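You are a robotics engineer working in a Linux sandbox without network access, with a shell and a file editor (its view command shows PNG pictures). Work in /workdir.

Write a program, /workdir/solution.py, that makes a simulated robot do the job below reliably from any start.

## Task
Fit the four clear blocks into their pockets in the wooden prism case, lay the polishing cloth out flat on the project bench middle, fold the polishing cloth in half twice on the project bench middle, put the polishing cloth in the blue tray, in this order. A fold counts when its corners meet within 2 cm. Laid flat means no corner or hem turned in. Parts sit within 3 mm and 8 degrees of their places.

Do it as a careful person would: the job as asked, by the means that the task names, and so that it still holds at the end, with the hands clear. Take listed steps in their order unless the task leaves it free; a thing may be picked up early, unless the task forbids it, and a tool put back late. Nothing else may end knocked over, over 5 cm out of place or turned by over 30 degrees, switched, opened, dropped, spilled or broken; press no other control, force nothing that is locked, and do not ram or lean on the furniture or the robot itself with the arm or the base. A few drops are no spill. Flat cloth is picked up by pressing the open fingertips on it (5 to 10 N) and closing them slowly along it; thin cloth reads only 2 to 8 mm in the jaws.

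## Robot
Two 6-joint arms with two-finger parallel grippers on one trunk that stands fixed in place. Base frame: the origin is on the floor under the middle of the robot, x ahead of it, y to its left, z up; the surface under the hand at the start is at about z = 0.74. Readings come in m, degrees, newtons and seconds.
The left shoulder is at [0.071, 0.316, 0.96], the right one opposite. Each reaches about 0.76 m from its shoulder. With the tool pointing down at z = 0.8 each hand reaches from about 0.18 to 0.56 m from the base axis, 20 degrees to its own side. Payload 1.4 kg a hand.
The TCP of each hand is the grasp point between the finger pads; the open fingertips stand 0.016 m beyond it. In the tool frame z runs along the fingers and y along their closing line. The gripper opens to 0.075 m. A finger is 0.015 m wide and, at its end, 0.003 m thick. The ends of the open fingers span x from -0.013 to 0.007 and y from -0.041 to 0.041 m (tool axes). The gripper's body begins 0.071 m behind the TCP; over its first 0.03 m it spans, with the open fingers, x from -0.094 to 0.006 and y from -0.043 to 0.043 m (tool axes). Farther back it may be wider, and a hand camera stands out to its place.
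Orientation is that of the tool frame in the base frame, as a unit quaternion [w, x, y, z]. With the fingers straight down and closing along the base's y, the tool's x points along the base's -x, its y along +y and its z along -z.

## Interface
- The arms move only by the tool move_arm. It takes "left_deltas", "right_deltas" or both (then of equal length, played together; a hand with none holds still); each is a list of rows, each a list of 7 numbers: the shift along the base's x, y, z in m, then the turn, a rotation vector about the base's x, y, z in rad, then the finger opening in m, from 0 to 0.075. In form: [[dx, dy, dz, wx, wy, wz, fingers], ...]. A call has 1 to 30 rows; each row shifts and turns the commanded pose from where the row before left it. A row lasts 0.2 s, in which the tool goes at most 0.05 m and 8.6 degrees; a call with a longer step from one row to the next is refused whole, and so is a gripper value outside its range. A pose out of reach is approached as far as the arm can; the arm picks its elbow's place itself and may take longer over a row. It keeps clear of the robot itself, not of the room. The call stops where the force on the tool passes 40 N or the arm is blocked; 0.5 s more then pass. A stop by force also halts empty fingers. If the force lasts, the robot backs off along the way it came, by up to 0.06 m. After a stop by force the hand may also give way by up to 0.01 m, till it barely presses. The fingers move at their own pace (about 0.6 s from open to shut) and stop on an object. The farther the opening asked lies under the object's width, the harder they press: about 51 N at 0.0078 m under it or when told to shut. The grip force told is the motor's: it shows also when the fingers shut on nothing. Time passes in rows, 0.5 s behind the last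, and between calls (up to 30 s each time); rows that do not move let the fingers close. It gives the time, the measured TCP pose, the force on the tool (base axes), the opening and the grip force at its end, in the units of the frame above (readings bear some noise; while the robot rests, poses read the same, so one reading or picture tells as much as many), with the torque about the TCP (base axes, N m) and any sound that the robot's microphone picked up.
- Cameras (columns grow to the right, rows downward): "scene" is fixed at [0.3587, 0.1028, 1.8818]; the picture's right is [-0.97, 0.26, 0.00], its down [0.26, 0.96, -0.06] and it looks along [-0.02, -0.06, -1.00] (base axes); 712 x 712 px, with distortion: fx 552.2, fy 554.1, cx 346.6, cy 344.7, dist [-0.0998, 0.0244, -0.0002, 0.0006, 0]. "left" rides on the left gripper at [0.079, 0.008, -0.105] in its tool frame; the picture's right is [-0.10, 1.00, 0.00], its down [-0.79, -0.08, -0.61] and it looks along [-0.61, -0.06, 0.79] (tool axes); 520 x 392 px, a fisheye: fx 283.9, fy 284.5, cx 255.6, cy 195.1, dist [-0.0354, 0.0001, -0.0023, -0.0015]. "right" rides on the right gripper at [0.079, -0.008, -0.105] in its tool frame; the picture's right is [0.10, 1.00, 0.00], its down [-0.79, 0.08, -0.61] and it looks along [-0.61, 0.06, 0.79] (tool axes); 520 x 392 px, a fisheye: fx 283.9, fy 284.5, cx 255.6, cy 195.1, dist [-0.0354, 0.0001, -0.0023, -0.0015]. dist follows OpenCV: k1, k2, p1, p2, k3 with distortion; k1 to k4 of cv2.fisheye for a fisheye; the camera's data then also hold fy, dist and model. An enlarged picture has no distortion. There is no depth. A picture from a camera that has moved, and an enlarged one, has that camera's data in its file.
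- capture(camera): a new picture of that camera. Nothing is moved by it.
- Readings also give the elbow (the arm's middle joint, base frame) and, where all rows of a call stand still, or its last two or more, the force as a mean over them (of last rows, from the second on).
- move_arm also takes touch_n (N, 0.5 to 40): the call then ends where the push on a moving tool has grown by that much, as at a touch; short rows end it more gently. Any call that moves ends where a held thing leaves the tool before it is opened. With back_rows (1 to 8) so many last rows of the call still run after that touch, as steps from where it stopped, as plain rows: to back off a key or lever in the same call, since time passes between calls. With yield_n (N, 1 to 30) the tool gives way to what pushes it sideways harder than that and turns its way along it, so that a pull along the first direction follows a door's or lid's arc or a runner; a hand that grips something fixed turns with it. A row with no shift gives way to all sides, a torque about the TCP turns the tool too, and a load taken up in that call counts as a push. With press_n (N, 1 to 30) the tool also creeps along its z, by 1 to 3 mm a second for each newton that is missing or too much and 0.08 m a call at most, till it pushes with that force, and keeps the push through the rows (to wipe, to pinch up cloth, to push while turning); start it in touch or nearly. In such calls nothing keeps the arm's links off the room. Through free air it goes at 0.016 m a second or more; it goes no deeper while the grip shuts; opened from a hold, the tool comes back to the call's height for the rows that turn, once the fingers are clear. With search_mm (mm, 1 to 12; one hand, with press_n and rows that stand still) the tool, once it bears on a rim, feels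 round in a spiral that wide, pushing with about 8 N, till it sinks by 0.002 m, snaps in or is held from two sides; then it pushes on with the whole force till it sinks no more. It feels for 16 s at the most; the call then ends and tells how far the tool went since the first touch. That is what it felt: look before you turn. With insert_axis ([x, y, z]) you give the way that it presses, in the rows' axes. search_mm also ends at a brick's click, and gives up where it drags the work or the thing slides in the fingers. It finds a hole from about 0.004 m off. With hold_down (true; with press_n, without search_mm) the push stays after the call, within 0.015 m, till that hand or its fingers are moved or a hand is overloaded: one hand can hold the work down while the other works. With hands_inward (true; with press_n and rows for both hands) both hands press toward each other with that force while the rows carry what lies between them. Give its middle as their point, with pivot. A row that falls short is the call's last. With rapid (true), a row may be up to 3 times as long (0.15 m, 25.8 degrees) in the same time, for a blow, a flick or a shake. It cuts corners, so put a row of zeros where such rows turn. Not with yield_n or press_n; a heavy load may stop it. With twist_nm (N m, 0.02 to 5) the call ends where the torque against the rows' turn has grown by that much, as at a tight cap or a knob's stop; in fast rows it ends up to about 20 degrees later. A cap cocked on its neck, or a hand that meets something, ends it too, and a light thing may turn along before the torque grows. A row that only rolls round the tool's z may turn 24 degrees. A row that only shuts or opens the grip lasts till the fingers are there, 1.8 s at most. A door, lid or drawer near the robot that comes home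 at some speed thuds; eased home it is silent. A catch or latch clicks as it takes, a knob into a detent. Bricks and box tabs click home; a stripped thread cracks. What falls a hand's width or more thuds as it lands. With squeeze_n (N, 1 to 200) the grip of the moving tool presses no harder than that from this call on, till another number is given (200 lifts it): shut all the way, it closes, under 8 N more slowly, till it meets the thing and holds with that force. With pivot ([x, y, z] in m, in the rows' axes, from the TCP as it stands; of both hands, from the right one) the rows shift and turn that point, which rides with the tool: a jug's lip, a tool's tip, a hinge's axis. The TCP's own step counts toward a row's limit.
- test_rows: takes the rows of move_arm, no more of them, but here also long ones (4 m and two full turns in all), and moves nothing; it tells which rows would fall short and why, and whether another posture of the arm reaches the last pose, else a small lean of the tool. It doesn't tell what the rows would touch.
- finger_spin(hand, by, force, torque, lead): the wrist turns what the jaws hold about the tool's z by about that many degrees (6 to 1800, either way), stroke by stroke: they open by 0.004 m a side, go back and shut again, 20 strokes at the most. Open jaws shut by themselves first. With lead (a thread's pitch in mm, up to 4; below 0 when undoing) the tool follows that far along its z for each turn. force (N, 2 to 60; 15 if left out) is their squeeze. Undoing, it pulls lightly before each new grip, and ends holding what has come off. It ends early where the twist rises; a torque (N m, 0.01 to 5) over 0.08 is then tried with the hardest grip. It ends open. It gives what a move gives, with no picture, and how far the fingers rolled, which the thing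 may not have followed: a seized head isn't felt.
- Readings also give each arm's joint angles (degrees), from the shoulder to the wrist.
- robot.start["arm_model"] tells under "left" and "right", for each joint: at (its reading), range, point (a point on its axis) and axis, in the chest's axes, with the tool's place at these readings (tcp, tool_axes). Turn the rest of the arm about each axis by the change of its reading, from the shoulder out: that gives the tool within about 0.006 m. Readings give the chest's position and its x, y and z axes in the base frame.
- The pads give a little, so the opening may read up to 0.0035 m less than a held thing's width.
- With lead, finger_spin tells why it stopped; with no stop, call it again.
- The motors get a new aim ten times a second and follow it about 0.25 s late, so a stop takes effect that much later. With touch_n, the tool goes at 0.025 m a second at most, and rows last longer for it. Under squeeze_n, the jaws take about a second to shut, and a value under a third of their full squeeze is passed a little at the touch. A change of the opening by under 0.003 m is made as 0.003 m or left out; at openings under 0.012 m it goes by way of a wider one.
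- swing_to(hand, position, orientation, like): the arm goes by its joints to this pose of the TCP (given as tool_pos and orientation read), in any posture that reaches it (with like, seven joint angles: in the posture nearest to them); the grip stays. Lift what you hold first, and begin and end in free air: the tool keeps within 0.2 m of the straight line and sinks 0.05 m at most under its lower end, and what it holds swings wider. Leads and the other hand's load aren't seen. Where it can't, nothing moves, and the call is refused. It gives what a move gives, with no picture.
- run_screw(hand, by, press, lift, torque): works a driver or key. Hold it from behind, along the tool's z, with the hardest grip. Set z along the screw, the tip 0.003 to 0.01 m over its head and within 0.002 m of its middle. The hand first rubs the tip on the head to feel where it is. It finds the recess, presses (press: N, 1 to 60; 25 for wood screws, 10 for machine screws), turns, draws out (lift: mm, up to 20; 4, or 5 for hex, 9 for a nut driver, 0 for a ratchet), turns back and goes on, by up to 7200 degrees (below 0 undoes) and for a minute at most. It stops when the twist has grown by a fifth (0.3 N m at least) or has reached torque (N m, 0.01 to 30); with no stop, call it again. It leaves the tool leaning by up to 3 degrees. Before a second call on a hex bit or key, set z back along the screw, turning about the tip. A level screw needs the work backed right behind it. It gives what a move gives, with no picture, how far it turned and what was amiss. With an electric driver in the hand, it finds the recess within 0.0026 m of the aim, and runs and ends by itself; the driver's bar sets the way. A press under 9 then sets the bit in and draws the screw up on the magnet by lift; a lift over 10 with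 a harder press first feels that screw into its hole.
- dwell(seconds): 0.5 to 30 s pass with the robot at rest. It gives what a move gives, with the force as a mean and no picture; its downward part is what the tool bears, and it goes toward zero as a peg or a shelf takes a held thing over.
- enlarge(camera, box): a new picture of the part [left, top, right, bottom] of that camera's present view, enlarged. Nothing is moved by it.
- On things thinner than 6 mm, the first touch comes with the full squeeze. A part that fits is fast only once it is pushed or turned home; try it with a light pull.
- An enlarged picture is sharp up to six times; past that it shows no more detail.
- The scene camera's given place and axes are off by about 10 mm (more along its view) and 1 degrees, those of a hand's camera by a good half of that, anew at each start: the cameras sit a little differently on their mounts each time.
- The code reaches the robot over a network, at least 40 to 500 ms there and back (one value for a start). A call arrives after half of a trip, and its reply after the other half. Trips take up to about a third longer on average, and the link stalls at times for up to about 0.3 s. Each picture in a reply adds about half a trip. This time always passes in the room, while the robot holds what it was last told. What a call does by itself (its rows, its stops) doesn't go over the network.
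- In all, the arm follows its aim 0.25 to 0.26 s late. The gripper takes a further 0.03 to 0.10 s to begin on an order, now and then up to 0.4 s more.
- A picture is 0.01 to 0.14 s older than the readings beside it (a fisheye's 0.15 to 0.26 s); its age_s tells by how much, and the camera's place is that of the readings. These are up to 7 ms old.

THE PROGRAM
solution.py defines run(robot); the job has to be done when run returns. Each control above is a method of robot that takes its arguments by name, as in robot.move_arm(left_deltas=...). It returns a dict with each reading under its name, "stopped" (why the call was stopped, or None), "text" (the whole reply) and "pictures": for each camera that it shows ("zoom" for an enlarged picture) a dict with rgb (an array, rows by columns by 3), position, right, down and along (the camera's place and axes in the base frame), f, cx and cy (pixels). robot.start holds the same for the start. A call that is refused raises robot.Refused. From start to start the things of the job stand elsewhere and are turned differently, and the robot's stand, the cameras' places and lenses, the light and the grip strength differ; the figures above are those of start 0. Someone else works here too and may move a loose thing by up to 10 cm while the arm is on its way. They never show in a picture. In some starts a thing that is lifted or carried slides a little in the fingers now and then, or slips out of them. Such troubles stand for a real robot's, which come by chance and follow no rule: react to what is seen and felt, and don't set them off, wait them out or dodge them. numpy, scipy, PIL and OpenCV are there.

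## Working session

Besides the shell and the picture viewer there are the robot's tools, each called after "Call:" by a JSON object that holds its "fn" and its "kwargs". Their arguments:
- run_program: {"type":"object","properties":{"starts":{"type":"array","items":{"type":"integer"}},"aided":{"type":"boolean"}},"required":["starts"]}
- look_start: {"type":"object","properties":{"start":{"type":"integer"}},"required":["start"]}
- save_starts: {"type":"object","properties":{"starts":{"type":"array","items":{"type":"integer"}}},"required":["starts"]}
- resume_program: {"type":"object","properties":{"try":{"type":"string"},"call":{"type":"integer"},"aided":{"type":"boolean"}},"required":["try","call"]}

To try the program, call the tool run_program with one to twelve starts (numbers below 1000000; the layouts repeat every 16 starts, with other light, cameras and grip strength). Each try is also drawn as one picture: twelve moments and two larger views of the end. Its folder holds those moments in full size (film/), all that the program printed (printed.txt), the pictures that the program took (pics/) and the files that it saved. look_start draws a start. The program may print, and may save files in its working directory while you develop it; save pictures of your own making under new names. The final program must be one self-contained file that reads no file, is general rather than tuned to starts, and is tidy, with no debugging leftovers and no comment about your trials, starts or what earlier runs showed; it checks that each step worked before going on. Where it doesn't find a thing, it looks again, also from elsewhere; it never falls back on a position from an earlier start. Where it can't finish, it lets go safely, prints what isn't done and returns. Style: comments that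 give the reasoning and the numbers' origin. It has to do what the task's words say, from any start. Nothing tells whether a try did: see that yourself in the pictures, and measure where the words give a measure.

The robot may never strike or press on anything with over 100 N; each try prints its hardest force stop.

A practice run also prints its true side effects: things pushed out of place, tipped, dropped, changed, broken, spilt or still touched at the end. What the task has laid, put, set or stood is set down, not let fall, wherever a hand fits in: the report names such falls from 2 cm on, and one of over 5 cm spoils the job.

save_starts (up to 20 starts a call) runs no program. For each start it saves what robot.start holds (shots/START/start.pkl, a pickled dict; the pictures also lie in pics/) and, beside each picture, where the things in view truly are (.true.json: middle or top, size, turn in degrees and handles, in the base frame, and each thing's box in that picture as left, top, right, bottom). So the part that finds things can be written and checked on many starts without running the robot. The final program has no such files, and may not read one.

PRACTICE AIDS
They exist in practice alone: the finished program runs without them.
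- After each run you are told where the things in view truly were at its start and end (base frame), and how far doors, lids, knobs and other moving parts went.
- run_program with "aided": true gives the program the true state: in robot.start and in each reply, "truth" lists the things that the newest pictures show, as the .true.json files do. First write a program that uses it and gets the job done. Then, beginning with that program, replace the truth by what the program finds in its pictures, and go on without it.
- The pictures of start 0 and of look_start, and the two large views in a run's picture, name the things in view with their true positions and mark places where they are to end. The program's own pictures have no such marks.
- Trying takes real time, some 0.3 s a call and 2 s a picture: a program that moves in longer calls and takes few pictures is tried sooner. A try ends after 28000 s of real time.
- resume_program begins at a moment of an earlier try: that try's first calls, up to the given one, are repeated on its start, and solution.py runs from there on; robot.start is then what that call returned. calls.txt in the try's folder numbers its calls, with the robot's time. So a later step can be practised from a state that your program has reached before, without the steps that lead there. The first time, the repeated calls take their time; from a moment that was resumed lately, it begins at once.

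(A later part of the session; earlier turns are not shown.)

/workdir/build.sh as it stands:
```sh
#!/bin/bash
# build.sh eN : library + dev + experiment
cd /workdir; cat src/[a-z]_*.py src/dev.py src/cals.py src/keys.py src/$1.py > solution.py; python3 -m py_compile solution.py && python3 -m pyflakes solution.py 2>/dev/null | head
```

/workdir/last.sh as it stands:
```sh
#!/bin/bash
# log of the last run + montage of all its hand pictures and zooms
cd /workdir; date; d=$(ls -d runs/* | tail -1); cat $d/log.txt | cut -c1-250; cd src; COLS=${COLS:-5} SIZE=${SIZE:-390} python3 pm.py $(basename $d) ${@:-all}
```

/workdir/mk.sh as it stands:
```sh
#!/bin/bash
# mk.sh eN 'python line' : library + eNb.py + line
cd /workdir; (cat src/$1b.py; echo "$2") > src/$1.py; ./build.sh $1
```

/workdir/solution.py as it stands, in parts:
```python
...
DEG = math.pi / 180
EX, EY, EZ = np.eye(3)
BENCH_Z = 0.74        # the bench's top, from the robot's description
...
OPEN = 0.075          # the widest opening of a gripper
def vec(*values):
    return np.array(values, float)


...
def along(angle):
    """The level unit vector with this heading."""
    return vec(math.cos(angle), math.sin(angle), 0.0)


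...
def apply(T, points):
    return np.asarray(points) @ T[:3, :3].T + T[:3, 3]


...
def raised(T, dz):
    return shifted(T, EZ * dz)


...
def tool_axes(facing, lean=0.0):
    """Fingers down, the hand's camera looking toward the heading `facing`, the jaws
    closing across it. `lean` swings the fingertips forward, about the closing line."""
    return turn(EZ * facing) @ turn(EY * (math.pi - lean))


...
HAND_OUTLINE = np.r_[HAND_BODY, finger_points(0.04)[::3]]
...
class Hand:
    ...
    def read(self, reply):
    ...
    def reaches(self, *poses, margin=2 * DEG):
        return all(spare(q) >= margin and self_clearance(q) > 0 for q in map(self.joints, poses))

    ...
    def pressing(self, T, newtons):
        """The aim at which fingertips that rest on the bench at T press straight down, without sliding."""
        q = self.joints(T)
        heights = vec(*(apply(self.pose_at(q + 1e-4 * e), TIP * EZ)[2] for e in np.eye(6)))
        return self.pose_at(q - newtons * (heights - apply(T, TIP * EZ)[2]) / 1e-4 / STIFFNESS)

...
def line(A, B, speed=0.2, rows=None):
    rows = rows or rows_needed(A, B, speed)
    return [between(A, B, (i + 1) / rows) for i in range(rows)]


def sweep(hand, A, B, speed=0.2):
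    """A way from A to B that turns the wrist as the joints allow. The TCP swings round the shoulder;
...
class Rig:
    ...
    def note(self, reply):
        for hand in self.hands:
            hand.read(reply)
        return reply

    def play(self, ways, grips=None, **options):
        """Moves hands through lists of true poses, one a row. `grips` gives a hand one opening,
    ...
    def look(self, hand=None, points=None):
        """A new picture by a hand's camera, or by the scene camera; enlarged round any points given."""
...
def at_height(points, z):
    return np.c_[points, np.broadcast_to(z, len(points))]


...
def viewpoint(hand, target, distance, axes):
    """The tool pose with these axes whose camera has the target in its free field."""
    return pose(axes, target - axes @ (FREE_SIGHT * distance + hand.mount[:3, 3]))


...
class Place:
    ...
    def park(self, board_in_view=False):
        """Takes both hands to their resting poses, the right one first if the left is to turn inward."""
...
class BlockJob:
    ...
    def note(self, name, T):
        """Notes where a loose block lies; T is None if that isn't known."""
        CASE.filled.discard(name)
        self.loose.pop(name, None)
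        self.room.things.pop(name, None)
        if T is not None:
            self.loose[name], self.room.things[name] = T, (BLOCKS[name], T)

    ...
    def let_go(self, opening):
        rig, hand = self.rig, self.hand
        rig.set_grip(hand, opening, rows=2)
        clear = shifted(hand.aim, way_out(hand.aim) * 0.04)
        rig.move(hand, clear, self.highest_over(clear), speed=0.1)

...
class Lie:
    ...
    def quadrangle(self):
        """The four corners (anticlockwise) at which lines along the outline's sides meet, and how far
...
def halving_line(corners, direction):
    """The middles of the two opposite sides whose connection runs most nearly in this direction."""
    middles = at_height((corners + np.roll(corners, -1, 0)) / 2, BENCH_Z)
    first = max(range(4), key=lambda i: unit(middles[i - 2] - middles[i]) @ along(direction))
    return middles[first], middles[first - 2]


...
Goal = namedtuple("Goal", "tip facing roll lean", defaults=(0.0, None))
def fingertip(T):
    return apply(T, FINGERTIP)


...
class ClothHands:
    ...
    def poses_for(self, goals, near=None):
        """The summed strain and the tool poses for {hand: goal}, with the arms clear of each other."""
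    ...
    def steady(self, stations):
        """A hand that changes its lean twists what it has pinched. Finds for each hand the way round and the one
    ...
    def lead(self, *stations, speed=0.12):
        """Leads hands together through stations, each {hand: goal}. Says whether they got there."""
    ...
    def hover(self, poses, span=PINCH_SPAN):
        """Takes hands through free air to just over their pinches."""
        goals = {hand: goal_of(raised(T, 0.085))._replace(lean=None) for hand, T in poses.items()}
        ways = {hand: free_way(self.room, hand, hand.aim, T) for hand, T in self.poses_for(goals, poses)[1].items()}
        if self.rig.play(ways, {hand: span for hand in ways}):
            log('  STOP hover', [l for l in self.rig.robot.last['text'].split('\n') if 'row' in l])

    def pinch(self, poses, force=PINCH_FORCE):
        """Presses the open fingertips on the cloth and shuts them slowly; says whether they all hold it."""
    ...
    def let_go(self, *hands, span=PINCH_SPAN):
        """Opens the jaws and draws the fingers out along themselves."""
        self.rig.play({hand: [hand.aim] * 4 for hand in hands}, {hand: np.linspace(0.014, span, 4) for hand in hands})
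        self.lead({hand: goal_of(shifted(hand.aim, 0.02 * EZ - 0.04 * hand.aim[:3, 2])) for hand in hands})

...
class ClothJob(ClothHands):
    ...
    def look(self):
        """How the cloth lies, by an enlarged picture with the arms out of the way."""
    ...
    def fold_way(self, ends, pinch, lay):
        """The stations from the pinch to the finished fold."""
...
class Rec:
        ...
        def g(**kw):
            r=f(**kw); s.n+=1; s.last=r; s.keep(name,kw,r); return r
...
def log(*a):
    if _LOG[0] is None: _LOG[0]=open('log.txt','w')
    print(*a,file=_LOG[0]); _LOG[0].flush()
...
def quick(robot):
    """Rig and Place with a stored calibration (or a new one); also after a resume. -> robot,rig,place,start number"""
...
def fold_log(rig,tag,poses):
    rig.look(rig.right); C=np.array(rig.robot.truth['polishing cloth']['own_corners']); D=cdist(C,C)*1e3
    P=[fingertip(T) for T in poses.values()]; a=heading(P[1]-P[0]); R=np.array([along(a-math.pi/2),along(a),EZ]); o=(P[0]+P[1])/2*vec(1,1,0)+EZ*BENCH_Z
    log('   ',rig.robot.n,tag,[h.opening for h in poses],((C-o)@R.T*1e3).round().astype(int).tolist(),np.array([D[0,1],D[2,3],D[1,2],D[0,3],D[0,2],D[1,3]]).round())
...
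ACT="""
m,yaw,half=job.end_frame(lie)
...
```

```bash
cd /workdir; for d in runs/042_* runs/046_start0 runs/046_start1 runs/046_start12 runs/046_start9; do echo "#### $d"; grep -nE "fold|hang|down|up |shut|turned|tray" $d/log.txt | tail -32 | cut -c1-260; done
```

```text
#### runs/042_start0
2:find tray [ 0.4591 -0.2401  0.7407] 83.4287075624228 0.9576923076923077
8:   strayed 0
11:   15 right shut [-1.9  6.8  2.   0.7  0.   0. ] F [-1.11 -0.74 10.5 ] 0.0019 50.0 [ 9. 35.]
12:   15 left shut [-3.  -2.2 -0.7 -0.1  0.8  0.1] F [-0.63 -0.18 10.04] 0.0018 50.6 [ 1. 22.]
13:   up [0.0019, 0.0018]
16: fold 0.1 Lay(middle=array([0.42  , 0.1017, 0.74  ]), heading=1.5707963267948966, way=1, roll=0.5235987755982988, run=0.24) [(90, 15), (90, 0)]
17:   strayed 0
20:   30 right shut [-0.5 -3.   0.4 -1.1  0.1 -0.4] F [-0.55 -0.32 12.84] 0.0057 6.1 [90. 15.]
21:   30 left shut [-2.2  0.3 -2.9  0.2  0.4  0.3] F [ 0.27 -0.04 12.13] 0.0018 50.7 [90.  0.]
22:   up [0.0018, 0.0018]
23:    32 up [0.0018, 0.0018] [[-161, -180, 7], [-167, 169, 4], [150, 180, 5], [155, -176, 3]] [349. 356. 317. 316. 476. 471.]
24:    34 hang [0.0018, 0.0018] [[-2, -172, 13], [-22, 172, 18], [-19, 178, 24], [2, -172, 14]] [345. 351.   9.   4. 351. 345.]
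25:    36 down [0.0018, 0.0017] [[149, -178, 1], [145, 174, 1], [146, 180, 2], [156, -175, 8]] [352. 355.   6.  10. 358. 349.]
26:41 == fold1 share 0.52 quad [354. 177. 357. 176.] flaw 3 open 0.51 top 0.749 mid [0.503 0.102] d01,23,12,03,02,13 [352. 354.   7.  10. 358. 348.] C [[0, -178, -2], [-4, 174, -2], [-2, 180, 0], [7, -174, 4]] 
28:48 == turned share 0.51 quad [177. 349. 175. 352.] flaw 3 open 0.5 top 0.751 mid [ 0.45  -0.005] d01,23,12,03,02,13 [344. 347.   6.   9. 350. 341.] C [[-172, -25, -2], [167, 28, -2], [174, 27, 0], [-169, -31, 4]] 
29: fold 3.5 Lay(middle=array([0.39  , 0.0817, 0.74  ]), heading=1.7453292519943295, way=1, roll=0.5585053606381855, run=0.24) [(100, 30), (280, 35)]
30:   strayed 0
34:   53 right shut [-2.  -2.3 -0.3 -1.6  0.6 -0.8] F [-0.7  0.6 21.9] 0.0051 5.5 [100.  28.]
35:   53 left shut [-6.8  2.7 -3.9  1.3  1.2  0.3] F [-1.  -2.4 20.5] 0.0049 7.8 [-80.  35.]
36:   up [0.0028, 0.0023]
37:    55 up [0.0028, 0.0023] [[-164, -77, 1], [145, -88, 1], [150, -90, 2], [-155, -86, 7]] [309. 305.   5.  14. 314. 300.]
38:    57 hang [0.0028, 0.0023] [[-23, -67, 9], [-1, -77, 11], [8, -84, 18], [-31, -81, 23]] [25. 40. 13. 21. 37. 33.]
39:    59 down [0.0028, 0.0023] [[147, -60, 1], [151, -76, 1], [150, -80, 1], [133, -73, 1]] [16. 18.  5. 20. 21. 18.]
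40:65 == fold2 share 0.27 quad [176. 179. 188. 180.] flaw 12 open 0.27 top 0.757 mid [0.487 0.025] d01,23,12,03,02,13 [16. 19.  5. 21. 21. 19.] C [[0, 13, 0], [6, -2, 0], [6, -7, 0], [-13, -3, 0]] 
44:   74 right shut [-4.5 -5.   1.   0.9  1.5 -0.5] F [ 1.16 -0.35 12.73] 0.0069 9.7 [-7.  5.]
45:   up [0.0025]
46:81 == tray share 0.27 quad [174. 176. 191. 179.] flaw 12 open 0.26 top 0.76 mid [ 0.545 -0.168] d01,23,12,03,02,13 [13. 10.  5.  7. 17.  5.] C [[-9, 2, 0], [3, -2, -1], [8, -1, 0], [-2, 0, -1]] 
#### runs/046_start0
47:   up [0.0018, 0.0018]
54: fold 0.0 Lay(middle=array([0.42  , 0.0702, 0.74  ]), heading=1.5707963267948966, way=1, roll=0.5235987755982988, run=0.24) [(90, 10), (90, 0)]
55:   strayed 0
58:   86 right shut [-2.   2.1  0.4 -0.1  0.1 -0.1] F [-0.14  0.23 11.89] 0.0018 51.1 [90. 10.]
59:   86 left shut [-3.3  1.  -2.6  0.3  0.6  0.6] F [ 0.27  0.13 12.05] 0.0019 44.9 [90.  0.]
60:   up [0.0018, 0.0019]
61:    88 up [0.0018, 0.0019] [[147, -177, 12], [-168, -173, 2], [-169, 176, 1], [147, 170, 1]] [315. 316. 349. 347. 474. 466.]
62:    90 hang [0.0018, 0.0019] [[8, -177, 21], [-8, -164, 12], [0, 176, 18], [-4, 170, 25]] [ 22.  10. 340. 347. 353. 334.]
63:    92 down [0.0018, 0.0019] [[147, -176, 13], [152, -169, 1], [144, 180, 2], [143, 171, 4]] [ 15.   9. 349. 347. 356. 340.]
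64:97 == fold1 share 0.50 quad [356. 172. 353. 172.] flaw 4 open 0.5 top 0.755 mid [0.501 0.072] d01,23,12,03,02,13 [ 15.   9. 349. 347. 356. 340.] C [[0, -178, 8], [5, -170, -4], [-3, 178, -3], [-4, 169, -1]] 
66:103 == turned share 0.50 quad [173. 349. 174. 352.] flaw 4 open 0.49 top 0.755 mid [ 0.453 -0.04 ] d01,23,12,03,02,13 [ 13.  10. 345. 341. 351. 335.] C [[-173, -26, 8], [-166, -29, -3], [174, 28, -2], [164, 28, -1]] 
67: fold 3.6 Lay(middle=array([0.41  , 0.0502, 0.74  ]), heading=1.7453292519943295, way=1, roll=0.5585053606381855, run=0.24) [(279, -20), (279, 40)]
68:   strayed 0
71:   107 right shut [-2.2  2.5  1.4 -0.4 -0.  -0.3] F [-0.3  -0.51 21.23] 0.0067 6.1 [-81. -20.]
72:   107 left shut [-3.8  2.7 -3.1  1.   0.6  0.7] F [-1.31  1.27 22.42] 0.0085 49.0 [-81.  39.]
73:   up [0.0025, 0.0054]
74:    109 up [0.0025, 0.0054] [[-147, -90, 12], [-154, -86, 1], [149, -90, 3], [134, -89, 4]] [ 14.  15. 303. 281. 296. 288.]
75:113 == turned share 0.49 quad [173. 348. 173. 341.] flaw 10 open 0.49 top 0.76 mid [ 0.462 -0.037] d01,23,12,03,02,13 [ 14.  15. 347. 323. 338. 332.] C [[-160, -32, 7], [-170, -29, -3], [172, 31, -2], [157, 29, 0]] 
76: fold 3.7 Lay(middle=array([0.41  , 0.0502, 0.74  ]), heading=1.7453292519943295, way=1, roll=0.5585053606381855, run=0.24) [(281, -20), (281, 40)]
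77:   strayed 0
80:   117 right shut [-0.2  1.   1.2 -0.6  0.1 -0.9] F [-0.1  -0.66 21.23] 0.0027 51.0 [-79. -20.]
81:   117 left shut [-3.5  4.7 -3.2  0.9  0.8  0.5] F [-1.07  0.87 21.65] 0.0039 13.8 [-79.  39.]
82:   up [0.0027, 0.0035]
83:    119 up [0.0027, 0.0035] [[-152, -83, 12], [-157, -83, 1], [152, -83, 4], [133, -83, 3]] [ 12.  19. 309. 285. 304. 290.]
84:    121 hang [0.0027, 0.0033] [[-33, -61, 18], [-19, -60, 11], [17, -77, 11], [7, -91, 35]] [16. 30. 39. 53. 53. 47.]
85:    123 down [0.0027, 0.0033] [[114, -54, 1], [149, -54, 1], [159, -80, 2], [136, -87, 1]] [36. 25. 27. 39. 52. 35.]
86:128 == fold2 share 0.28 quad [172. 182. 197. 188.] flaw 25 open 0.28 top 0.758 mid [ 0.5   -0.003] d01,23,12,03,02,13 [36. 24. 28. 40. 53. 35.] C [[-28, 10, -1], [7, 16, -1], [22, -7, 1], [1, -18, -1]] 
90:   138 right shut [ 0.3  3.   0.9  0.3 -0.3 -0.5] F [ 0.06 -0.04 10.76] 0.0044 5.7 [-15.   0.]
91:   up [0.0023]
92:145 == tray share 0.27 quad [175. 181. 199. 173.] flaw 5 open 0.26 top 0.765 mid [ 0.549 -0.21 ] d01,23,12,03,02,13 [ 3. 25. 19. 32. 20. 33.] C [[-9, 7, -2], [-9, 8, 1], [10, 5, 2], [9, -20, -1]] 
93:   tray grip 0.0027 [0.41 0.17 1.23]
94:find tray [0.8527 0.6518 0.6844] 31.616815494402054 0.08287292817679558
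#### runs/046_start1
63:   107 left shut [-3.8  0.1 -2.2  0.3  0.4 -0.1] F [ 0.19 -0.1  21.14] 0.0036 12.2 [-76.  25.]
64:   up [0.0085, 0.0029]
65:    109 up [0.0085, 0.0029] [[152, -85, 12], [-146, -81, 5], [-156, -76, 2], [146, -73, 1]] [297. 302.  12.  17. 308. 292.]
66:114 == turned share 0.49 quad [173. 351. 172. 339.] flaw 10 open 0.49 top 0.755 mid [0.433 0.064] d01,23,12,03,02,13 [332. 336.  12.  17. 342. 326.] C [[167, 32, 7], [-157, -38, 0], [-168, -37, -3], [159, 42, -4]] 
67: fold 3.0 Lay(middle=array([0.41  , 0.1534, 0.74  ]), heading=1.5707963267948966, way=1, roll=0.5585053606381855, run=0.24) [(103, 40), (283, 25)]
68:   strayed 0
71:   119 right shut [-2.5 -6.9 -8.2 -2.9  0.6 -0.9] F [ 0.67  0.29 18.39] 0.01 52.5 [103.  39.]
72:   119 left shut [-3.   0.4 -1.8  0.5  0.5  0.1] F [-0.03 -0.47 20.39] 0.0085 15.9 [-77.  25.]
73:   up [0.0097, 0.0023]
74:    121 up [0.0097, 0.0023] [[150, -90, 12], [-152, -59, 6], [-163, -54, 2], [144, -79, 1]] [304. 308.  13.  16. 315. 297.]
75:126 == turned share 0.48 quad [172. 351. 172. 335.] flaw 12 open 0.48 top 0.756 mid [0.429 0.07 ] d01,23,12,03,02,13 [330. 336.  13.  17. 342. 325.] C [[168, 22, 8], [-158, -29, 0], [-170, -26, -4], [161, 32, -4]] 
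76: fold 3.2 Lay(middle=array([0.41  , 0.1534, 0.74  ]), heading=1.5707963267948966, way=1, roll=0.5585053606381855, run=0.24) [(99, 40), (99, -20)]
77:   strayed 0
81:   132 right shut [-5.3 -4.7 -8.9 -2.3  0.8 -0.7] F [ 0.3  0.5 20.4] 0.0096 50.3 [99. 39.]
82:   132 left shut [-2.5 -1.  -1.  -0.1  0.9  0.6] F [-0.4  0.8 24.3] 0.0027 20.7 [ 99. -22.]
83:   up [0.0094, 0.0026]
84:    134 up [0.0094, 0.0026] [[149, -87, 12], [-145, -79, 6], [-159, -72, 2], [142, -78, 1]] [294. 301.  16.  16. 308. 287.]
85:139 == turned share 0.49 quad [173. 353. 173. 332.] flaw 12 open 0.48 top 0.757 mid [0.426 0.074] d01,23,12,03,02,13 [328. 338.  19.  16. 346. 321.] C [[169, 16, 8], [-156, -22, 1], [-174, -17, -4], [161, 24, -4]] 
86: fold 3.0 Lay(middle=array([0.41  , 0.1534, 0.74  ]), heading=1.5707963267948966, way=1, roll=0.5585053606381855, run=0.24) [(96, 40), (96, -20)]
87:   strayed 0
90:   144 right shut [-1.  -9.2 -9.9 -3.8  0.1 -1.7] F [ 0.34  0.01 20.72] 0.0049 5.8 [96. 39.]
91:   144 left shut [-6.5  4.3 -1.2  1.4  1.8  0.6] F [-1.1   2.1  25.46] 0.0021 50.8 [ 96. -22.]
92:   up [0.0025, 0.0021]
93:    146 up [0.0025, 0.0021] [[159, -81, 12], [-125, -97, 5], [-148, -88, 1], [151, -71, 1]] [285. 300.  25.  17. 308. 277.]
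94:    148 hang [0.0026, 0.0021] [[19, -75, 22], [-14, -103, 49], [-16, -86, 17], [-5, -74, 23]] [51. 17. 36. 24. 37. 40.]
95:    150 down [0.0026, 0.0021] [[160, -84, 17], [108, -97, 1], [158, -94, 1], [158, -82, 2]] [57. 12. 50. 15. 19. 52.]
96:156 == fold2 share 0.28 quad [194. 190. 176. 179.] flaw 13 open 0.28 top 0.761 mid [0.496 0.064] d01,23,12,03,02,13 [57. 12. 51. 15. 19. 53.] C [[14, 5, 12], [-39, -8, -4], [12, -5, -4], [12, 7, -3]] 
100:   166 right shut [-5.7 -5.8 -5.9  0.3  2.2 -1.1] F [-0.28 -0.38 10.27] 0.0031 15.3 [-1.  0.]
101:   up [0.0029]
102:173 == tray share 0.27 quad [172. 183. 203. 176.] flaw 23 open 0.27 top 0.763 mid [ 0.432 -0.168] d01,23,12,03,02,13 [39.  9. 35. 12. 15. 39.] C [[-7, 7, 9], [13, -24, -4], [2, 9, -4], [-8, 9, -3]] 
103:   tray grip 0.0029 [-0.95  0.12  0.16]
104:find tray [ 0.3183 -0.1186  0.7416] 79.3578874493653 0.8038461538461539
#### runs/046_start12
50:   up [0.0017, 0.0019]
57: fold 4.9 Lay(middle=array([0.42  , 0.1846, 0.74  ]), heading=1.5707963267948966, way=1, roll=0.5235987755982988, run=0.24) [(90, 30), (90, 0)]
58:   strayed 0
61:   99 right shut [-2.1 -3.2  0.5 -1.   0.3 -0.6] F [-0.36 -0.34 11.76] 0.0017 53.8 [90. 28.]
62:   99 left shut [-2.8  0.4 -2.2  0.4  0.5  0.7] F [-0.43  0.13 11.97] 0.0017 54.1 [90.  0.]
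63:   up [0.0017, 0.0017]
64:    101 up [0.0017, 0.0017] [[-166, 175, 4], [151, 172, 2], [134, -181, 2], [-158, -169, 11]] [317. 292. 353. 344. 465. 460.]
65:    103 hang [0.0017, 0.0017] [[-28, 175, 16], [-7, 174, 22], [-20, -172, 24], [-31, -161, 21]] [ 22.  16. 346. 336. 347. 336.]
66:    105 down [0.0017, 0.0017] [[152, 171, 1], [152, 169, 3], [139, -184, 3], [136, -162, 1]] [  3.  22. 353. 333. 355. 331.]
67:111 == fold1 share 0.51 quad [177. 355. 174. 357.] flaw 12 open 0.5 top 0.749 mid [0.499 0.184] d01,23,12,03,02,13 [  3.  20. 351. 333. 353. 331.] C [[7, 172, -1], [7, 170, 1], [-6, -181, 2], [-8, -161, -1]] 
69:118 == turned share 0.51 quad [178. 349. 174. 355.] flaw 9 open 0.5 top 0.75 mid [0.428 0.033] d01,23,12,03,02,13 [  3.  21. 345. 327. 347. 325.] C [[167, 23, -1], [165, 23, 1], [-176, -26, 2], [-156, -19, -1]] 
70: fold 12.9 Lay(middle=array([0.41  , 0.1146, 0.74  ]), heading=1.5707963267948966, way=1, roll=0.5585053606381855, run=0.24) [(99, 30), (279, 25)]
71:   strayed 0
74:   123 right shut [-6.4 -6.  -0.9 -1.7  0.4 -1.3] F [ 0.07 -0.32 20.71] 0.0017 51.5 [99. 30.]
75:   123 left shut [-6.   3.2 -1.6  1.1  1.5  0.5] F [-0.66  0.4  21.82] 0.003 15.8 [-81.  28.]
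76:   up [0.0017, 0.0029]
77:    125 up [0.0017, 0.0029] [[144, -89, 1], [142, -89, 3], [-157, -73, 4], [-139, -66, 0]] [  3.  19. 299. 285. 301. 283.]
78:130 == turned share 0.48 quad [176. 335. 172. 336.] flaw 8 open 0.48 top 0.756 mid [0.422 0.032] d01,23,12,03,02,13 [  3.  18. 332. 318. 333. 316.] C [[163, 6, -1], [161, 8, 1], [-170, -12, 2], [-155, -3, -2]] 
79: fold 12.4 Lay(middle=array([0.39  , 0.1146, 0.74  ]), heading=1.5707963267948966, way=1, roll=0.5585053606381855, run=0.24) [(93, 30), (93, -20)]
80:   strayed 0
83:   134 right shut [-2.9 -3.9 -0.9 -1.7 -0.1 -1.2] F [ 0.5  -0.51 19.86] 0.0032 13.4 [93. 30.]
84:   134 left shut [-1.8  1.9  0.9  0.8  0.9  0.4] F [ 0.2   0.71 21.14] 0.0023 51.4 [ 93. -24.]
85:   up [0.003, 0.0023]
86:    136 up [0.003, 0.0023] [[130, -89, 1], [130, -87, 3], [-146, -75, 5], [-137, -63, 0]] [  3.  16. 276. 268. 276. 268.]
87:    138 hang [0.003, 0.0023] [[-2, -55, 4], [7, -75, 34], [-18, -82, 36], [-7, -70, 33]] [37. 17. 26. 33. 45. 15.]
88:    140 down [0.003, 0.0023] [[168, -62, 1], [138, -79, 15], [126, -88, 1], [136, -75, 11]] [37. 20. 21. 36. 50.  6.]
89:146 == fold2 share 0.27 quad [201. 179. 182. 177.] flaw 23 open 0.27 top 0.758 mid [0.472 0.039] d01,23,12,03,02,13 [38. 20. 21. 36. 50.  7.] C [[26, 14, -6], [-4, -4, 8], [-17, -12, -6], [-6, 1, 4]] 
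93:   157 right shut [-3.7 -1.   0.6 -0.9  0.3 -0.6] F [-0.39 -0.74 10.42] 0.0017 54.2 [-7.  0.]
94:   up [0.0017]
95:164 == tray share 0.29 quad [188. 175. 223. 177.] flaw 21 open 0.28 top 0.764 mid [ 0.45  -0.089] d01,23,12,03,02,13 [47. 19.  7. 39. 50. 12.] C [[-16, 29, -4], [7, -12, 1], [12, -12, -4], [-2, -6, 7]] 
96:   tray grip 0.0027 [0.45 0.02 0.36]
97:find tray [0.7944 0.7916 0.6869] 31.358430671281106 0.05511811023622047
#### runs/046_start9
2:find tray [ 0.3007 -0.1237  0.7407] -0.22666339174486522 0.8804347826086957
4:lane [0.435 0.154] middle 0.2640000000000009 shift -0.06222334148480298 ['case', 'tray', 'board', 'shirt', 'tub']
5:   tray grip 0.0027 [-0.86 -0.28  0.43]
6:find tray [ 0.3012 -0.181   0.7403] 0.37406163385900576 0.946524064171123
10:   strayed 0
14:   23 right shut [-1.4 -3.   0.8 -0.6  0.5  0.4] F [-1.66 -1.27 11.03] 0.0025 20.2 [ 5. 10.]
15:   23 left shut [-3.4 -4.1 -0.  -0.9  0.4  0.5] F [-1.2  -0.92 14.77] 0.0034 22.0 [ 5. 10.]
16:   up [0.0023, 0.0034]
21:   strayed 0
25:   46 right shut [-4.  -1.1  1.1 -0.   1.1  0. ] F [-0.21 -0.29 13.28] 0.0025 39.4 [-47.  -7.]
26:   46 left shut [-4.9  3.1 -1.5  0.8  1.1  0.2] F [-0.47 -0.13 11.71] 0.0019 56.6 [-45.  10.]
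27:   up [0.0025, 0.0019]
33:   strayed 0
36:   63 right shut [ 6.1  3.   2.4  1.6 -1.9  0.2] F [-1.65 -1.07 10.27] 0.0019 55.9 [ 3. 37.]
37:   63 left shut [-2.8 -0.7 -0.9 -0.5  0.4  0. ] F [ 0.5  -0.8  11.24] 0.0044 6.9 [ 3. 19.]
38:   up [0.0019, 0.0019]
44:   strayed 0
47:   79 right shut [ 2.5 -1.7  0.5  0.2 -1.2  0.1] F [-0.81 -0.68 11.23] 0.0019 56.0 [ 6. 10.]
48:   79 left shut [-6.  -2.1 -0.9 -0.5  1.2  0.3] F [-0.22 -0.61 14.61] 0.0042 6.3 [6. 8.]
49:   up [0.0019, 0.0017]
61:   strayed 0
64:   106 right shut [ 2.5  1.5  2.   0.2 -1.3  0.5] F [-0.97  0.41 10.67] 0.0038 7.0 [-25.  37.]
65:   106 left shut [-3.2 -2.5 -1.3 -0.   0.3  0.5] F [-0.37 -0.53 10.64] 0.0019 56.4 [-4. 15.]
66:   up [0.0017, 0.0019]
73:    job.put_away(job.fold_twice(job.centre(job.lay_out())))
```

```bash
cd /workdir; cat src/a_geom.py; cat src/pm.py; cat src/cm.py
```

```text
import functools
import itertools
import math
import re
from collections import namedtuple

import cv2
import numpy as np
from scipy import linalg, ndimage
from scipy.optimize import least_squares, linear_sum_assignment, minimize
from scipy.spatial.distance import cdist
from scipy.spatial.transform import Rotation

# ---------------------------------------------------------------------------
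# Geometry. Poses are 4 x 4 matrices; lengths are in m and angles in rad.
# ---------------------------------------------------------------------------

DEG = math.pi / 180
EX, EY, EZ = np.eye(3)
BENCH_Z = 0.74        # the bench's top, from the robot's description
TIP = 0.016           # the fingertips stand this far beyond the TCP
OPEN = 0.075          # the widest opening of a gripper


def vec(*values):
    return np.array(values, float)


def unit(v):
    return v / (np.linalg.norm(v) + 1e-12)


def cross2(a, b):
    return a[..., 0] * b[..., 1] - a[..., 1] * b[..., 0]


def heading(v):
    return np.arctan2(v[1], v[0])


def along(angle):
    """The level unit vector with this heading."""
    return vec(math.cos(angle), math.sin(angle), 0.0)


def wrap(angle, period=2 * math.pi):
    return (angle + period / 2) % period - period / 2


def turn(rotvec):
    return cv2.Rodrigues(np.asarray(rotvec, float))[0]


def rotvec_of(R):
    return Rotation.from_matrix(R).as_rotvec()


def pose(R=None, p=(0, 0, 0)):
    T = np.eye(4)
    if R is not None:
        T[:3, :3] = R
    T[:3, 3] = p
    return T


def inverse(T):
    return pose(T[:3, :3].T, -T[:3, :3].T @ T[:3, 3])


def apply(T, points):
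    return np.asarray(points) @ T[:3, :3].T + T[:3, 3]


def shifted(T, shift):
    return pose(T[:3, :3], T[:3, 3] + shift)


def raised(T, dz):
    return shifted(T, EZ * dz)


def nudged(T, x):
    """T turned by x[3:] about its own origin and shifted by x[:3] (outer axes)."""
    return pose(turn(x[3:6]) @ T[:3, :3], T[:3, 3] + x[:3])


def gap(A, B):
    """The six numbers for which nudged(A, gap) is B."""
    return np.r_[B[:3, 3] - A[:3, 3], rotvec_of(B[:3, :3] @ A[:3, :3].T)]


def level_pose(x, y, z, yaw):
    return pose(turn(EZ * yaw), (x, y, z))


def tool_axes(facing, lean=0.0):
    """Fingers down, the hand's camera looking toward the heading `facing`, the jaws
    closing across it. `lean` swings the fingertips forward, about the closing line."""
    return turn(EZ * facing) @ turn(EY * (math.pi - lean))


# ---------------------------------------------------------------------------
# The arm. The numbers are robot.start["arm_model"] of the left arm, turned back
# to zero readings, in the base frame; the right arm is its mirror image.
# ---------------------------------------------------------------------------

JOINT_POINTS = np.array([[0.06, 0.3, 0.96], [0.08, 0.3, 0.96], [0.08, 0.3, 1.224],
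                         [0.02, 0.3, 1.469], [0.02, 0.3, 1.543], [0.02, 0.3, 1.543]])
JOINT_AXES = np.array([-EZ, EY, EY, EY, -EX, EY])
TOOL_AT_ZERO = pose(np.array([[1.0, 0, 0], [0, 0, -1], [0, 1, 0]]), (0.064, 0.1337, 1.543))
JOINT_LOW = vec(-148, -88, 2, -88, 2, -118) * DEG
JOINT_HIGH = vec(173, 118, 175, 88, 178, 118) * DEG
MIRROR = np.diag([1.0, -1.0, 1.0, 1.0])


def link_frames(q):
    """How far each link of the left arm is carried from its place at zero readings."""
    frames, T = [], np.eye(4)
    for angle, point, axis in zip(q, JOINT_POINTS, JOINT_AXES):
        R = turn(axis * angle)
        T = T @ pose(R, point - R @ point)
        frames.append(T)
    return frames


def forward(side, q):
    T = link_frames(q)[-1] @ TOOL_AT_ZERO
    return T if side == "left" else MIRROR @ T @ MIRROR


def joints_for(side, T):
    """The elbow-up joint angles for a tool pose, limits aside; too far off, the arm is straight."""
    if side == "right":
        T = MIRROR @ T @ MIRROR
    wrist = apply(T, apply(inverse(TOOL_AT_ZERO), JOINT_POINTS[5])) - JOINT_POINTS[0]
    azimuth = heading(wrist)
    R = turn(-EZ * azimuth) @ T[:3, :3]
    q5 = math.acos(np.clip(-R[1, 2], -1, 1))
    pitch = math.atan2(R[0, 2], R[2, 2]) % (2 * math.pi)
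    upper, fore, crank, last = 0.264, math.hypot(0.06, 0.245), math.atan2(0.06, 0.245), 0.074
    r = math.hypot(wrist[0], wrist[1]) - 0.02 - last * math.sin(pitch)
    z = wrist[2] - last * math.cos(pitch)
    cosine = np.clip((r * r + z * z - upper ** 2 - fore ** 2) / (2 * upper * fore), -1, 1)
    bend = math.acos(cosine)
    q2 = math.atan2(r, z) - math.atan2(fore * math.sin(bend), upper + fore * cosine)
    rest = turn(EX * q5) @ turn(-EY * pitch) @ R @ TOOL_AT_ZERO[:3, :3].T
    return vec(-azimuth, q2, bend + crank, pitch - q2 - bend - crank, q5,
               math.atan2(rest[0, 2], rest[0, 0]))


def spare(q):
    """By how much the tightest joint stays inside its range (< 0: out of reach).
    The elbow counts from 25 degrees, as the arm is stretched straight at 14."""
    return min((q - JOINT_LOW).min(), (JOINT_HIGH - q).min(), q[2] - 25 * DEG)


def box_points(low, high, counts):
    grid = np.meshgrid(*[np.linspace(a, b, n) for a, b, n in zip(low, high, counts)])
    return np.stack(grid, -1).reshape(-1, 3)


# A finger's corners (tool axes, y from its inner face): a wedge, measured in the hand's pictures.
FINGER = np.array([[0.006, 0, TIP], [0.006, 0.003, TIP], [-0.001, 0, TIP], [-0.001, 0.003, TIP],
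                   [0.006, 0, -0.06], [0.006, 0.028, -0.06], [-0.055, 0, -0.06], [-0.055, 0.02, -0.06]])
# The hand behind its fingers (tool axes): the jaws' rail and body, the wrist, and the camera.
HAND_BODY = np.r_[box_points((-0.05, -0.055, -0.075), (0.008, 0.055, -0.06), (3, 5, 2)),
                  box_points((-0.094, -0.043, -0.21), (0.006, 0.043, -0.071), (4, 3, 4)),
                  box_points((0.06, -0.028, -0.13), (0.1, 0.028, -0.092), (2, 3, 2))]


def fingers_at(opening):
    return [(FINGER + EY * opening / 2) * vec(1, side, 1) for side in (1, -1)]


def finger_points(opening):
    """Points along the fingers' edges, closest together toward the tips."""
    shares = vec(0, 0.06, 0.13, 0.22, 0.33, 0.48, 0.7, 1)[:, None, None]
    return np.concatenate([(finger[:4] + (finger[4:] - finger[:4]) * shares).reshape(-1, 3)
                           for finger in fingers_at(opening)])


HAND_OUTLINE = np.r_[HAND_BODY, finger_points(0.04)[::3]]


def distance_to_line(points, a, b):
    """From each point to the straight piece a-b."""
    share = np.clip((points - a) @ (b - a) / ((b - a) @ (b - a) + 1e-12), 0, 1)
    return np.linalg.norm(points - a - share[..., None] * (b - a), axis=-1)


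def self_clearance(q):
    """How far the hand stays off the upper arm, the shoulder, the camera mast and the plate that
    carries the shoulders, beyond the margins at which test_rows begins to object."""
    frames = link_frames(q)
    points = apply(frames[-1] @ TOOL_AT_ZERO, HAND_OUTLINE)
    x, y, z = points.T
    upper_arm = apply(frames[0], JOINT_POINTS[1]), apply(frames[1], JOINT_POINTS[2])
    return min(distance_to_line(points, *upper_arm).min() - 0.058,
               distance_to_line(points, JOINT_POINTS[0] - 0.08 * EZ, JOINT_POINTS[0]).min() - 0.078,
               np.hypot(x, y).min() - 0.09,
               np.max([x - 0.18, np.abs(y) - 0.45, 0.78 - z, z - 0.846], 0).min())


# ---------------------------------------------------------------------------
# Pictures
# ---------------------------------------------------------------------------

class View:
    """A picture with its lens. `given` is the camera pose that came with it (x right,
    y down, z along); `T` is the best knowledge of where the camera truly was."""

    def __init__(self, picture):
        self.rgb = picture["rgb"]
        self.size = vec(self.rgb.shape[1], self.rgb.shape[0])
        self.f = vec(picture["f"], picture.get("fy", picture["f"]))
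        self.centre = vec(picture["cx"], picture["cy"])
        self.model = picture.get("model")
        self.dist = np.array(picture.get("dist", np.zeros(5)), float)
        u, _, vt = np.linalg.svd(np.array([picture["right"], picture["down"], picture["along"]]).T)
        self.given = pose(u @ vt, picture["position"])
        self.T = self.given
        self.blind = None     # a mask of the pixels that the hand itself covers

    def pixels_of(self, local):
        """Pixels of points in the camera's own frame."""
        k, xy, z = self.dist, local[..., :2], local[..., 2:]
        if self.model == "fisheye":
            r = np.linalg.norm(xy, axis=-1, keepdims=True) + 1e-12
            a = np.arctan2(r, z)
            a2 = np.minimum(a * a, 2.0)
            xy = xy / r * a * (1 + a2 * (k[0] + a2 * (k[1] + a2 * (k[2] + a2 * k[3]))))
        else:
            xy = xy / np.maximum(z, 1e-4)
            if self.model:
                x, y = xy[..., 0], xy[..., 1]
                r2 = np.minimum(x * x + y * y, 2.0)
                gain = 1 + r2 * (k[0] + r2 * (k[1] + r2 * k[4]))
                xy = np.stack([x * gain + 2 * k[2] * x * y + k[3] * (r2 + 2 * x * x),
                               y * gain + 2 * k[3] * x * y + k[2] * (r2 + 2 * y * y)], -1)
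        return xy * self.f + self.centre

    def project(self, points):
        return self.pixels_of(apply(inverse(self.T), points))

    def rays(self, pixels):
        """Unit directions (base axes) in which these pixels look."""
        pixels = np.asarray(pixels, float)
        xy = ((pixels - self.centre) / self.f).reshape(-1, 1, 2)
        if self.model == "fisheye":
            xy = cv2.fisheye.undistortPoints(xy, np.eye(3), self.dist)
        elif self.model:
            xy = cv2.undistortPoints(xy, np.eye(3), self.dist)
        d = np.c_[xy.reshape(-1, 2), np.ones(len(xy))] @ self.T[:3, :3].T
        return (d / np.linalg.norm(d, axis=1, keepdims=True)).reshape(pixels.shape[:-1] + (3,))

    def on_level(self, pixels, z):
        """Where these pixels' rays meet the level plane at height z."""
        d = self.rays(pixels)
        return self.T[:3, 3] + d * ((z - self.T[2, 3]) / np.minimum(d[..., 2:], -1e-3))

    def shows(self, pixels, margin=2):
        return np.all((pixels >= margin) & (pixels <= self.size - 1 - margin), axis=-1)

    def hidden(self, pixels):
        if self.blind is None:
            return np.zeros(pixels.shape[:-1], bool)
        cells = np.clip(np.round(pixels), 0, self.size - 1).astype(int)
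        return self.blind[cells[..., 1], cells[..., 0]] > 0


def sample(image, pixels):
    """Bilinear values of an image at an array of pixel places."""
    flat = np.ascontiguousarray(pixels, np.float32).reshape(-1, pixels.shape[-2], 2)
    values = cv2.remap(image, flat, None, cv2.INTER_LINEAR, borderMode=cv2.BORDER_REPLICATE)
    return values.reshape(pixels.shape[:-1] + image.shape[2:])
# montage of pictures: pm.py run_dir n:cam ...   (n = own call number in log.pkl)
from rp import *
L=load('/workdir/runs/'+sys.argv[1]); P={n:r['pictures'] for n,name,kw,r in L if r.get('pictures') and name in('capture','enlarge')}
ims=[];labels=[]
for a in (sys.argv[2:] if sys.argv[2]!="all" else [n for n in P if "scene" not in P[n]][1:]):
    n=int(a); p=pic(list(P[n].values())[0]); im=np.asarray(p['rgb']); h,w=im.shape[:2]
    if h!=w: im=np.pad(im,((0,w-h),(0,0),(0,0)))
    ims.append(im.astype(np.uint8)); labels.append(f'{n} {list(P[n])[0]}')
S=int(os.environ.get('SIZE',480)); C=int(os.environ.get('COLS',4))
ims=[cv2.resize(im,(S,S)) for im in ims]
tile(ims,C,S,'/workdir/v/a.png',labels)
# cloth montage: python3 cm.py run starts... -> rows of the 'lie' views as maps (x up, y left) with true corners
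from rp import *
def lie_image(v,low,high,C=None,G=None,size=0.56,step=0.0012):
    c=(low+high)/2; plan=Plan(v,c-size/2,c+size/2,step,BENCH_Z+0.002); im=np.ascontiguousarray((plan.rgb*plan.seen[...,None]).astype(np.uint8).transpose(1,0,2)[::-1,::-1])
    def px(p): u=(np.asarray(p[:2])-plan.low)/step; return (int(im.shape[1]-1-u[1]),int(im.shape[0]-1-u[0]))
    for i,p in enumerate(C if C is not None else []): cv2.circle(im,px(p),7,(0,255,0),1); cv2.putText(im,str(i),(px(p)[0]+8,px(p)[1]),0,.45,(0,120,0))
    for T in G or []:
        p=apply(T,vec(.003,0,TIP)); cv2.line(im,px(p+T[:3,1]*.015),px(p-T[:3,1]*.015),(0,0,255),2)
    return im
def lies_of(run):
    L,cal,rig,V,tr=replay_cal(run); out=[]
    for n,name,kw,r in L:
        if name=='note:lie': v=V[n]; out.append([v,kw['low'],kw['high'],np.array(v.truth['polishing cloth']['own_corners']) if 'polishing cloth' in v.truth else None,[],kw['tag']+f' #{n}'])
        if name=='note:pair' and out: out[-1][4]=out[-1][4]+list(kw['G'])
    return out
if __name__=='__main__':
    run=sys.argv[1]; ims=[]; labels=[]; rows=[]
    skip=int(os.environ.get('SKIP',0)); size=int(os.environ.get('SIZE',380))
    for s in sys.argv[2:]: rows.append([(lie_image(*o[:5]),f's{s} {o[5]}') for o in lies_of(f'/workdir/runs/{run}_start{s}')][skip:])
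    cols=min(int(os.environ.get('COLS',5)),max(map(len,rows)))
    for r in rows:
        r=r+[(np.zeros((9,9,3),np.uint8),'')]*(-len(r)%cols if not os.environ.get('PACK') else 0); ims+=[a for a,b in r]; labels+=[b for a,b in r]
    tile(ims,cols,size,'/workdir/v/a.png',labels)
```

```bash
cd /workdir
cat > src/e38b.py <<'EOF'

class Z(ClothJob):
    def true_corners(self, picture=True):
        if picture: self.rig.look(self.right)
        return np.array(self.rig.robot.truth['polishing cloth']['own_corners']) + self.offset

    def zlog(self, tag, picture=True):
        C = self.true_corners(picture); D = cdist(C, C) * 1e3; m = C.mean(0) * vec(1, 1, 0) + BENCH_Z * EZ
        log('   ', self.rig.robot.n, tag, [h.opening for h in (self.right, self.left)], (m[:2] * 1e3).round(), ((C - m) * 1e3).round().astype(int).tolist(),
            np.array([D[0,1],D[2,3],D[1,2],D[0,3],D[0,2],D[1,3]]).round(), 'top', self.rig.robot.truth['polishing cloth']['top_z'])
        return C

    def begin(self, tag):
        self.tag = tag; lie = self.look()
        C = np.array(self.rig.robot.truth['polishing cloth']['own_corners'])
        q = lie.quadrangle()[0]
        self.offset = at_height([(q[cdist(C[:, :2], q).argmin(1)] - C[:, :2]).mean(0)], 0)[0]; log('offset', self.offset)
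        return lie

    def mfold(self, lie, pinch, lays, direction=105 * DEG, last_roll=None, spread=0.0):
        ends = halving_line(lie.quadrangle()[0], direction)
        self.facing_play = 8 * DEG
        def way(lay):
            st = self.fold_way(ends, pinch, lay)
            for k, s in enumerate(st[1:]):
                for h in s:
                    s[h] = s[h]._replace(tip=s[h].tip + along(s[h].facing) * h.sign * spread / 2)
            return st
        (strain, stations), chosen = min(((self.steady(way(lay)), lay) for lay in lays), key=lambda o: o[0][0])
        log(' fold', round(strain, 1), pinch, chosen, [(round(g.facing / DEG), round(g.lean / DEG)) for g in stations[0].values()])
        poses = self.poses_for(stations[0])[1]
        self.rig.robot.note('pair', G=list(poses.values()))
        self.hover(poses, pinch.span)
        self.pinch(poses, pinch.force); fold_log(self.rig, 'up', poses)
        self.lead(*stations[1:4]); fold_log(self.rig, 'hang', {h: h.aim for h in poses})
        self.lead(*stations[4:]); fold_log(self.rig, 'down', {h: h.aim for h in poses})
        self.let_go(*poses, span=0.026)
        self.tag = 'fold2'
        return self.look()

    def packet(self, lie):
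        """corners: centre (near left), crease-1 ends (far left), stack (far right), crease-2 open end (near right)"""
        q = at_height(lie.quadrangle()[0], BENCH_Z); m = q.mean(0)
        return [q[np.argmax((q - m) @ vec(a, b, 0))] for a, b in ((-1, 1), (1, 1), (1, -1), (-1, -1))]

    def stroke(self, hand, points, facing, opening=0.0, force=7, height=0.008, hold=False):
        self.facing_play = 10 * DEG
        strain, st = self.steady([{hand: Goal(p + EZ * height, facing)} for p in points])
        Ts = [self.poses_for(s)[1][hand] for s in st]
        self.rig.robot.note('pair', G=Ts)
        if fingertip(hand.aim)[2] > BENCH_Z + 0.1: self.hover({hand: Ts[0]}, opening)
        else: self.rig.play({hand: line(hand.aim, raised(Ts[0], 0.04), 0.15)}, {hand: opening})
        steps = [Ts[0]]
        for T in Ts[1:]: steps += line(steps[-1], T, 0.06)
        pressed = [hand.pressing(T, force) for T in steps]
        way = line(hand.aim, raised(Ts[0], 0.025), 0.15) + line(raised(Ts[0], 0.025), Ts[0], rows=3) + line(Ts[0], pressed[0], rows=3) + pressed[1:] + pressed[-1:]
        if not hold: way += line(steps[-1], raised(steps[-1], 0.04), rows=4)
        stop = self.rig.play({hand: way}, {hand: opening})
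        log('  stroke', hand.side, round(strain, 1), stop)

    def peer(self, hand, target, facing, lean=50, distance=0.2):
        T = viewpoint(hand, target, distance, tool_axes(facing * DEG, lean * DEG))
        low = apply(T, HAND_OUTLINE)[:, 2].min() - BENCH_Z
        T = raised(T, max(0, 0.03 - low)); log('  peer', hand.reaches(T), low)
        if hand.reaches(T):
            self.rig.play({hand: sweep(hand, hand.aim, raised(T, 0.06)) + line(raised(T, 0.06), T)}, {hand: OPEN})
            self.rig.look(hand)
            self.rig.play({hand: line(T, raised(T, 0.08))})

def run(robot):
    robot,rig,place,s=quick(robot); job=Z(place); R,L=rig.right,rig.left
    try:
        place.park()
        lie=job.begin('turned')
        exec(ACT, globals(), locals())
    except Exception:
        import traceback; log(traceback.format_exc())
    log('end',robot.n,_tm.time()-robot.t0)
EOF
./mk.sh e38 'ACT="""
lie=job.mfold(lie, Pinch(.017,.054,24,0,1), [Lay(vec(x, 0.05, BENCH_Z), h*DEG, 1, 32*DEG, 0.24) for h in (100,90) for x in (0.41,0.39)])
c,e,k,o=job.packet(lie); u=unit(e-c); v=unit(k-e); f=heading(u)
job.peer(L,(c+e)/2,f/DEG-80,70)
for t in (0.85,0.55,0.25):
    job.stroke(L,[c+(e-c)*t+v*0.022],f+math.pi/2,0.0,8); job.zlog("dab%s"%t)
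place.park()
job.tag="fold2"; job.look()
"""'; grep -n "def viewpoint" -A8 src/*.py | head -14; python3 -c "import ast;ast.parse(open('solution.py').read())"
```

```text
src/d_calib.py:12:def viewpoint(hand, target, distance, axes):
src/d_calib.py-13-    """The tool pose with these axes whose camera has the target in its free field."""
src/d_calib.py-14-    return pose(axes, target - axes @ (FREE_SIGHT * distance + hand.mount[:3, 3]))
src/d_calib.py-15-
src/d_calib.py-16-
src/d_calib.py-17-def ball(middle, radius):
src/d_calib.py-18-    return middle[:3] + radius * np.r_[np.eye(3), -np.eye(3)]
src/d_calib.py-19-
src/d_calib.py-20-
--
src/e_room.py:72:def viewpoints_round(room, hand, target, distances):
src/e_room.py-73-    """Tool poses in free air from which the hand's camera sees the target."""
src/e_room.py-74-    poses = []
src/e_room.py-75-    for facing in heading(target - hand.shoulder) + np.arange(-100, 101, 25) * DEG:
```

Call:
{"fn": "resume_program", "kwargs": {"try": "046_start0", "call": 103, "aided": true}}

```text
start 0: the program ran to its end; ended at 397 s after 39 calls; force stops 0; side effects: none; picture: runs/052_start0/film.png
truly, at the start (base frame, m): wooden prism case middle [0.608, 0.378, 0.75], turned 172.0 degrees; triangular prism middle [0.346, 0.395, 0.765], turned -70.0 degrees; half-round block middle [0.266, 0.523, 0.754], turned -86.0 degrees; oblong block middle [0.436, 0.367, 0.765], turned -126.0 degrees; round block middle [0.458, 0.475, 0.759], turned -96.0 degrees; polishing cloth middle [0.446, 0.063, 0.764], its own corners [[0.435, 0.18, 0.741], [0.477, 0.101, 0.741], [0.435, -0.082, 0.741], [0.411, 0.116, 0.776]], 17% lying open; cloth tray top [0.451, -0.242, 0.744], turned -96.0 degrees; prism board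 middle [0.369, 0.438, 0.746], turned -90.0 degrees; blue tray middle [0.451, -0.242, 0.752], turned -96.0 degrees
truly, at the end (base frame, m): wooden prism case middle [0.608, 0.378, 0.75], turned 172.0 degrees; triangular prism middle [0.346, 0.395, 0.765], turned -70.0 degrees; half-round block middle [0.266, 0.523, 0.754], turned -86.0 degrees; oblong block middle [0.436, 0.367, 0.765], turned -126.0 degrees; round block middle [0.458, 0.475, 0.759], turned -96.0 degrees; polishing cloth middle [0.399, 0.05, 0.744], its own corners [[0.475, -0.028, 0.741], [0.488, -0.017, 0.741], [0.497, -0.034, 0.741], [0.478, -0.034, 0.743]], 27% lying open; project bench middle top [0.49, 0.108, 0.74], turned -90.0 degrees; cloth tray top [0.452, -0.286, 0.744], turned -97.0 degrees; prism board middle [0.369, 0.438, 0.746], turned -90.0 degrees
```

```bash
cd /workdir; ./last.sh
```

```text
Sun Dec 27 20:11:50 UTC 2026
4 == turned share 0.50 quad [173. 349. 174. 353.] flaw 4 open 0.49 top 0.755 mid [ 0.453 -0.04 ] d01,23,12,03,02,13 [ 13.  10. 345. 341. 351. 335.] C [[-173, -26, 8], [-166, -29, -3], [174, 28, -2], [164, 28, -1]] 
offset [ 0.0086 -0.0002  0.    ]
 fold 0.8 Pinch(inset=0.017, span=0.054, force=24, least=0, most=1) Lay(middle=array([0.41, 0.05, 0.74]), heading=1.5707963267948966, way=1, roll=0.5585053606381855, run=0.24) [(99, 30), (279, 35)]
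   miss [-0.9 -0.5 -2.4 -0.3  0.3 -0.1]
   miss [-3.5  1.  -0.8 -0.1  0.5  0.3]
  STOP pinch stopped in row 12 (left hand): the held thing left the tool; the commanded pose is now the measured one
   8 right shut [-4.6 -5.5 -7.4 -2.3  0.8 -0.8] F [-0.5  0.9 26.3] 0.0028 51.2 [99. 30.]
   8 left shut [-10.1   6.3  -8.4   2.4   2.8   0.5] F [-3.5 -0.1 32.6] 0.005 8.5 [-81.  35.]
   up [0.0028, 0.0023]
    10 up [0.0028, 0.0023] [[-163, -79, 12], [-157, -83, 1], [146, -90, 3], [129, -88, 4]] [ 13.  17. 303. 293. 310. 286.]
    12 hang [0.0028, 0.0023] [[-37, -76, 16], [-21, -67, 8], [13, -78, 12], [4, -81, 32]] [20. 22. 36. 44. 50. 37.]
    14 down [0.0028, 0.0023] [[128, -78, 1], [140, -68, 1], [149, -85, 1], [130, -85, 3]] [16. 19. 19.  7. 21. 20.]
20 == fold2 share 0.27 quad [184. 182. 181. 175.] flaw 13 open 0.26 top 0.763 mid [ 0.483 -0.032] d01,23,12,03,02,13 [18. 19. 20.  7. 23. 20.] C [[-10, 1, 0], [4, 12, 0], [12, -6, 0], [-7, -5, 2]] 
  peer True -0.01532973929837611
  stroke left 0.0 None
    26 dab0.85 [0.0264, 0.0] [493. -28.] [[-10, 0, 1], [4, 11, 1], [12, -6, 1], [-7, -6, 3]] [17. 19. 19.  7. 23. 20.] top 0.762
  stroke left 0.0 None
    29 dab0.55 [0.0264, 0.0] [493. -28.] [[-10, 0, 1], [4, 11, 1], [12, -6, 1], [-7, -6, 3]] [17. 19. 19.  7. 23. 20.] top 0.762
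  stroke left 0.0 None
    32 dab0.25 [0.0264, 0.0] [493. -28.] [[-10, 0, 1], [4, 11, 1], [12, -6, 1], [-7, -6, 3]] [17. 19. 19.  7. 23. 20.] top 0.762
35 == fold2 share 0.27 quad [174. 185. 183. 181.] flaw 12 open 0.27 top 0.762 mid [ 0.484 -0.028] d01,23,12,03,02,13 [17. 19. 19.  7. 23. 20.] C [[-10, 0, 0], [4, 11, 0], [13, -6, 0], [-7, -6, 2]] 
end 35 211.2418556213379
```

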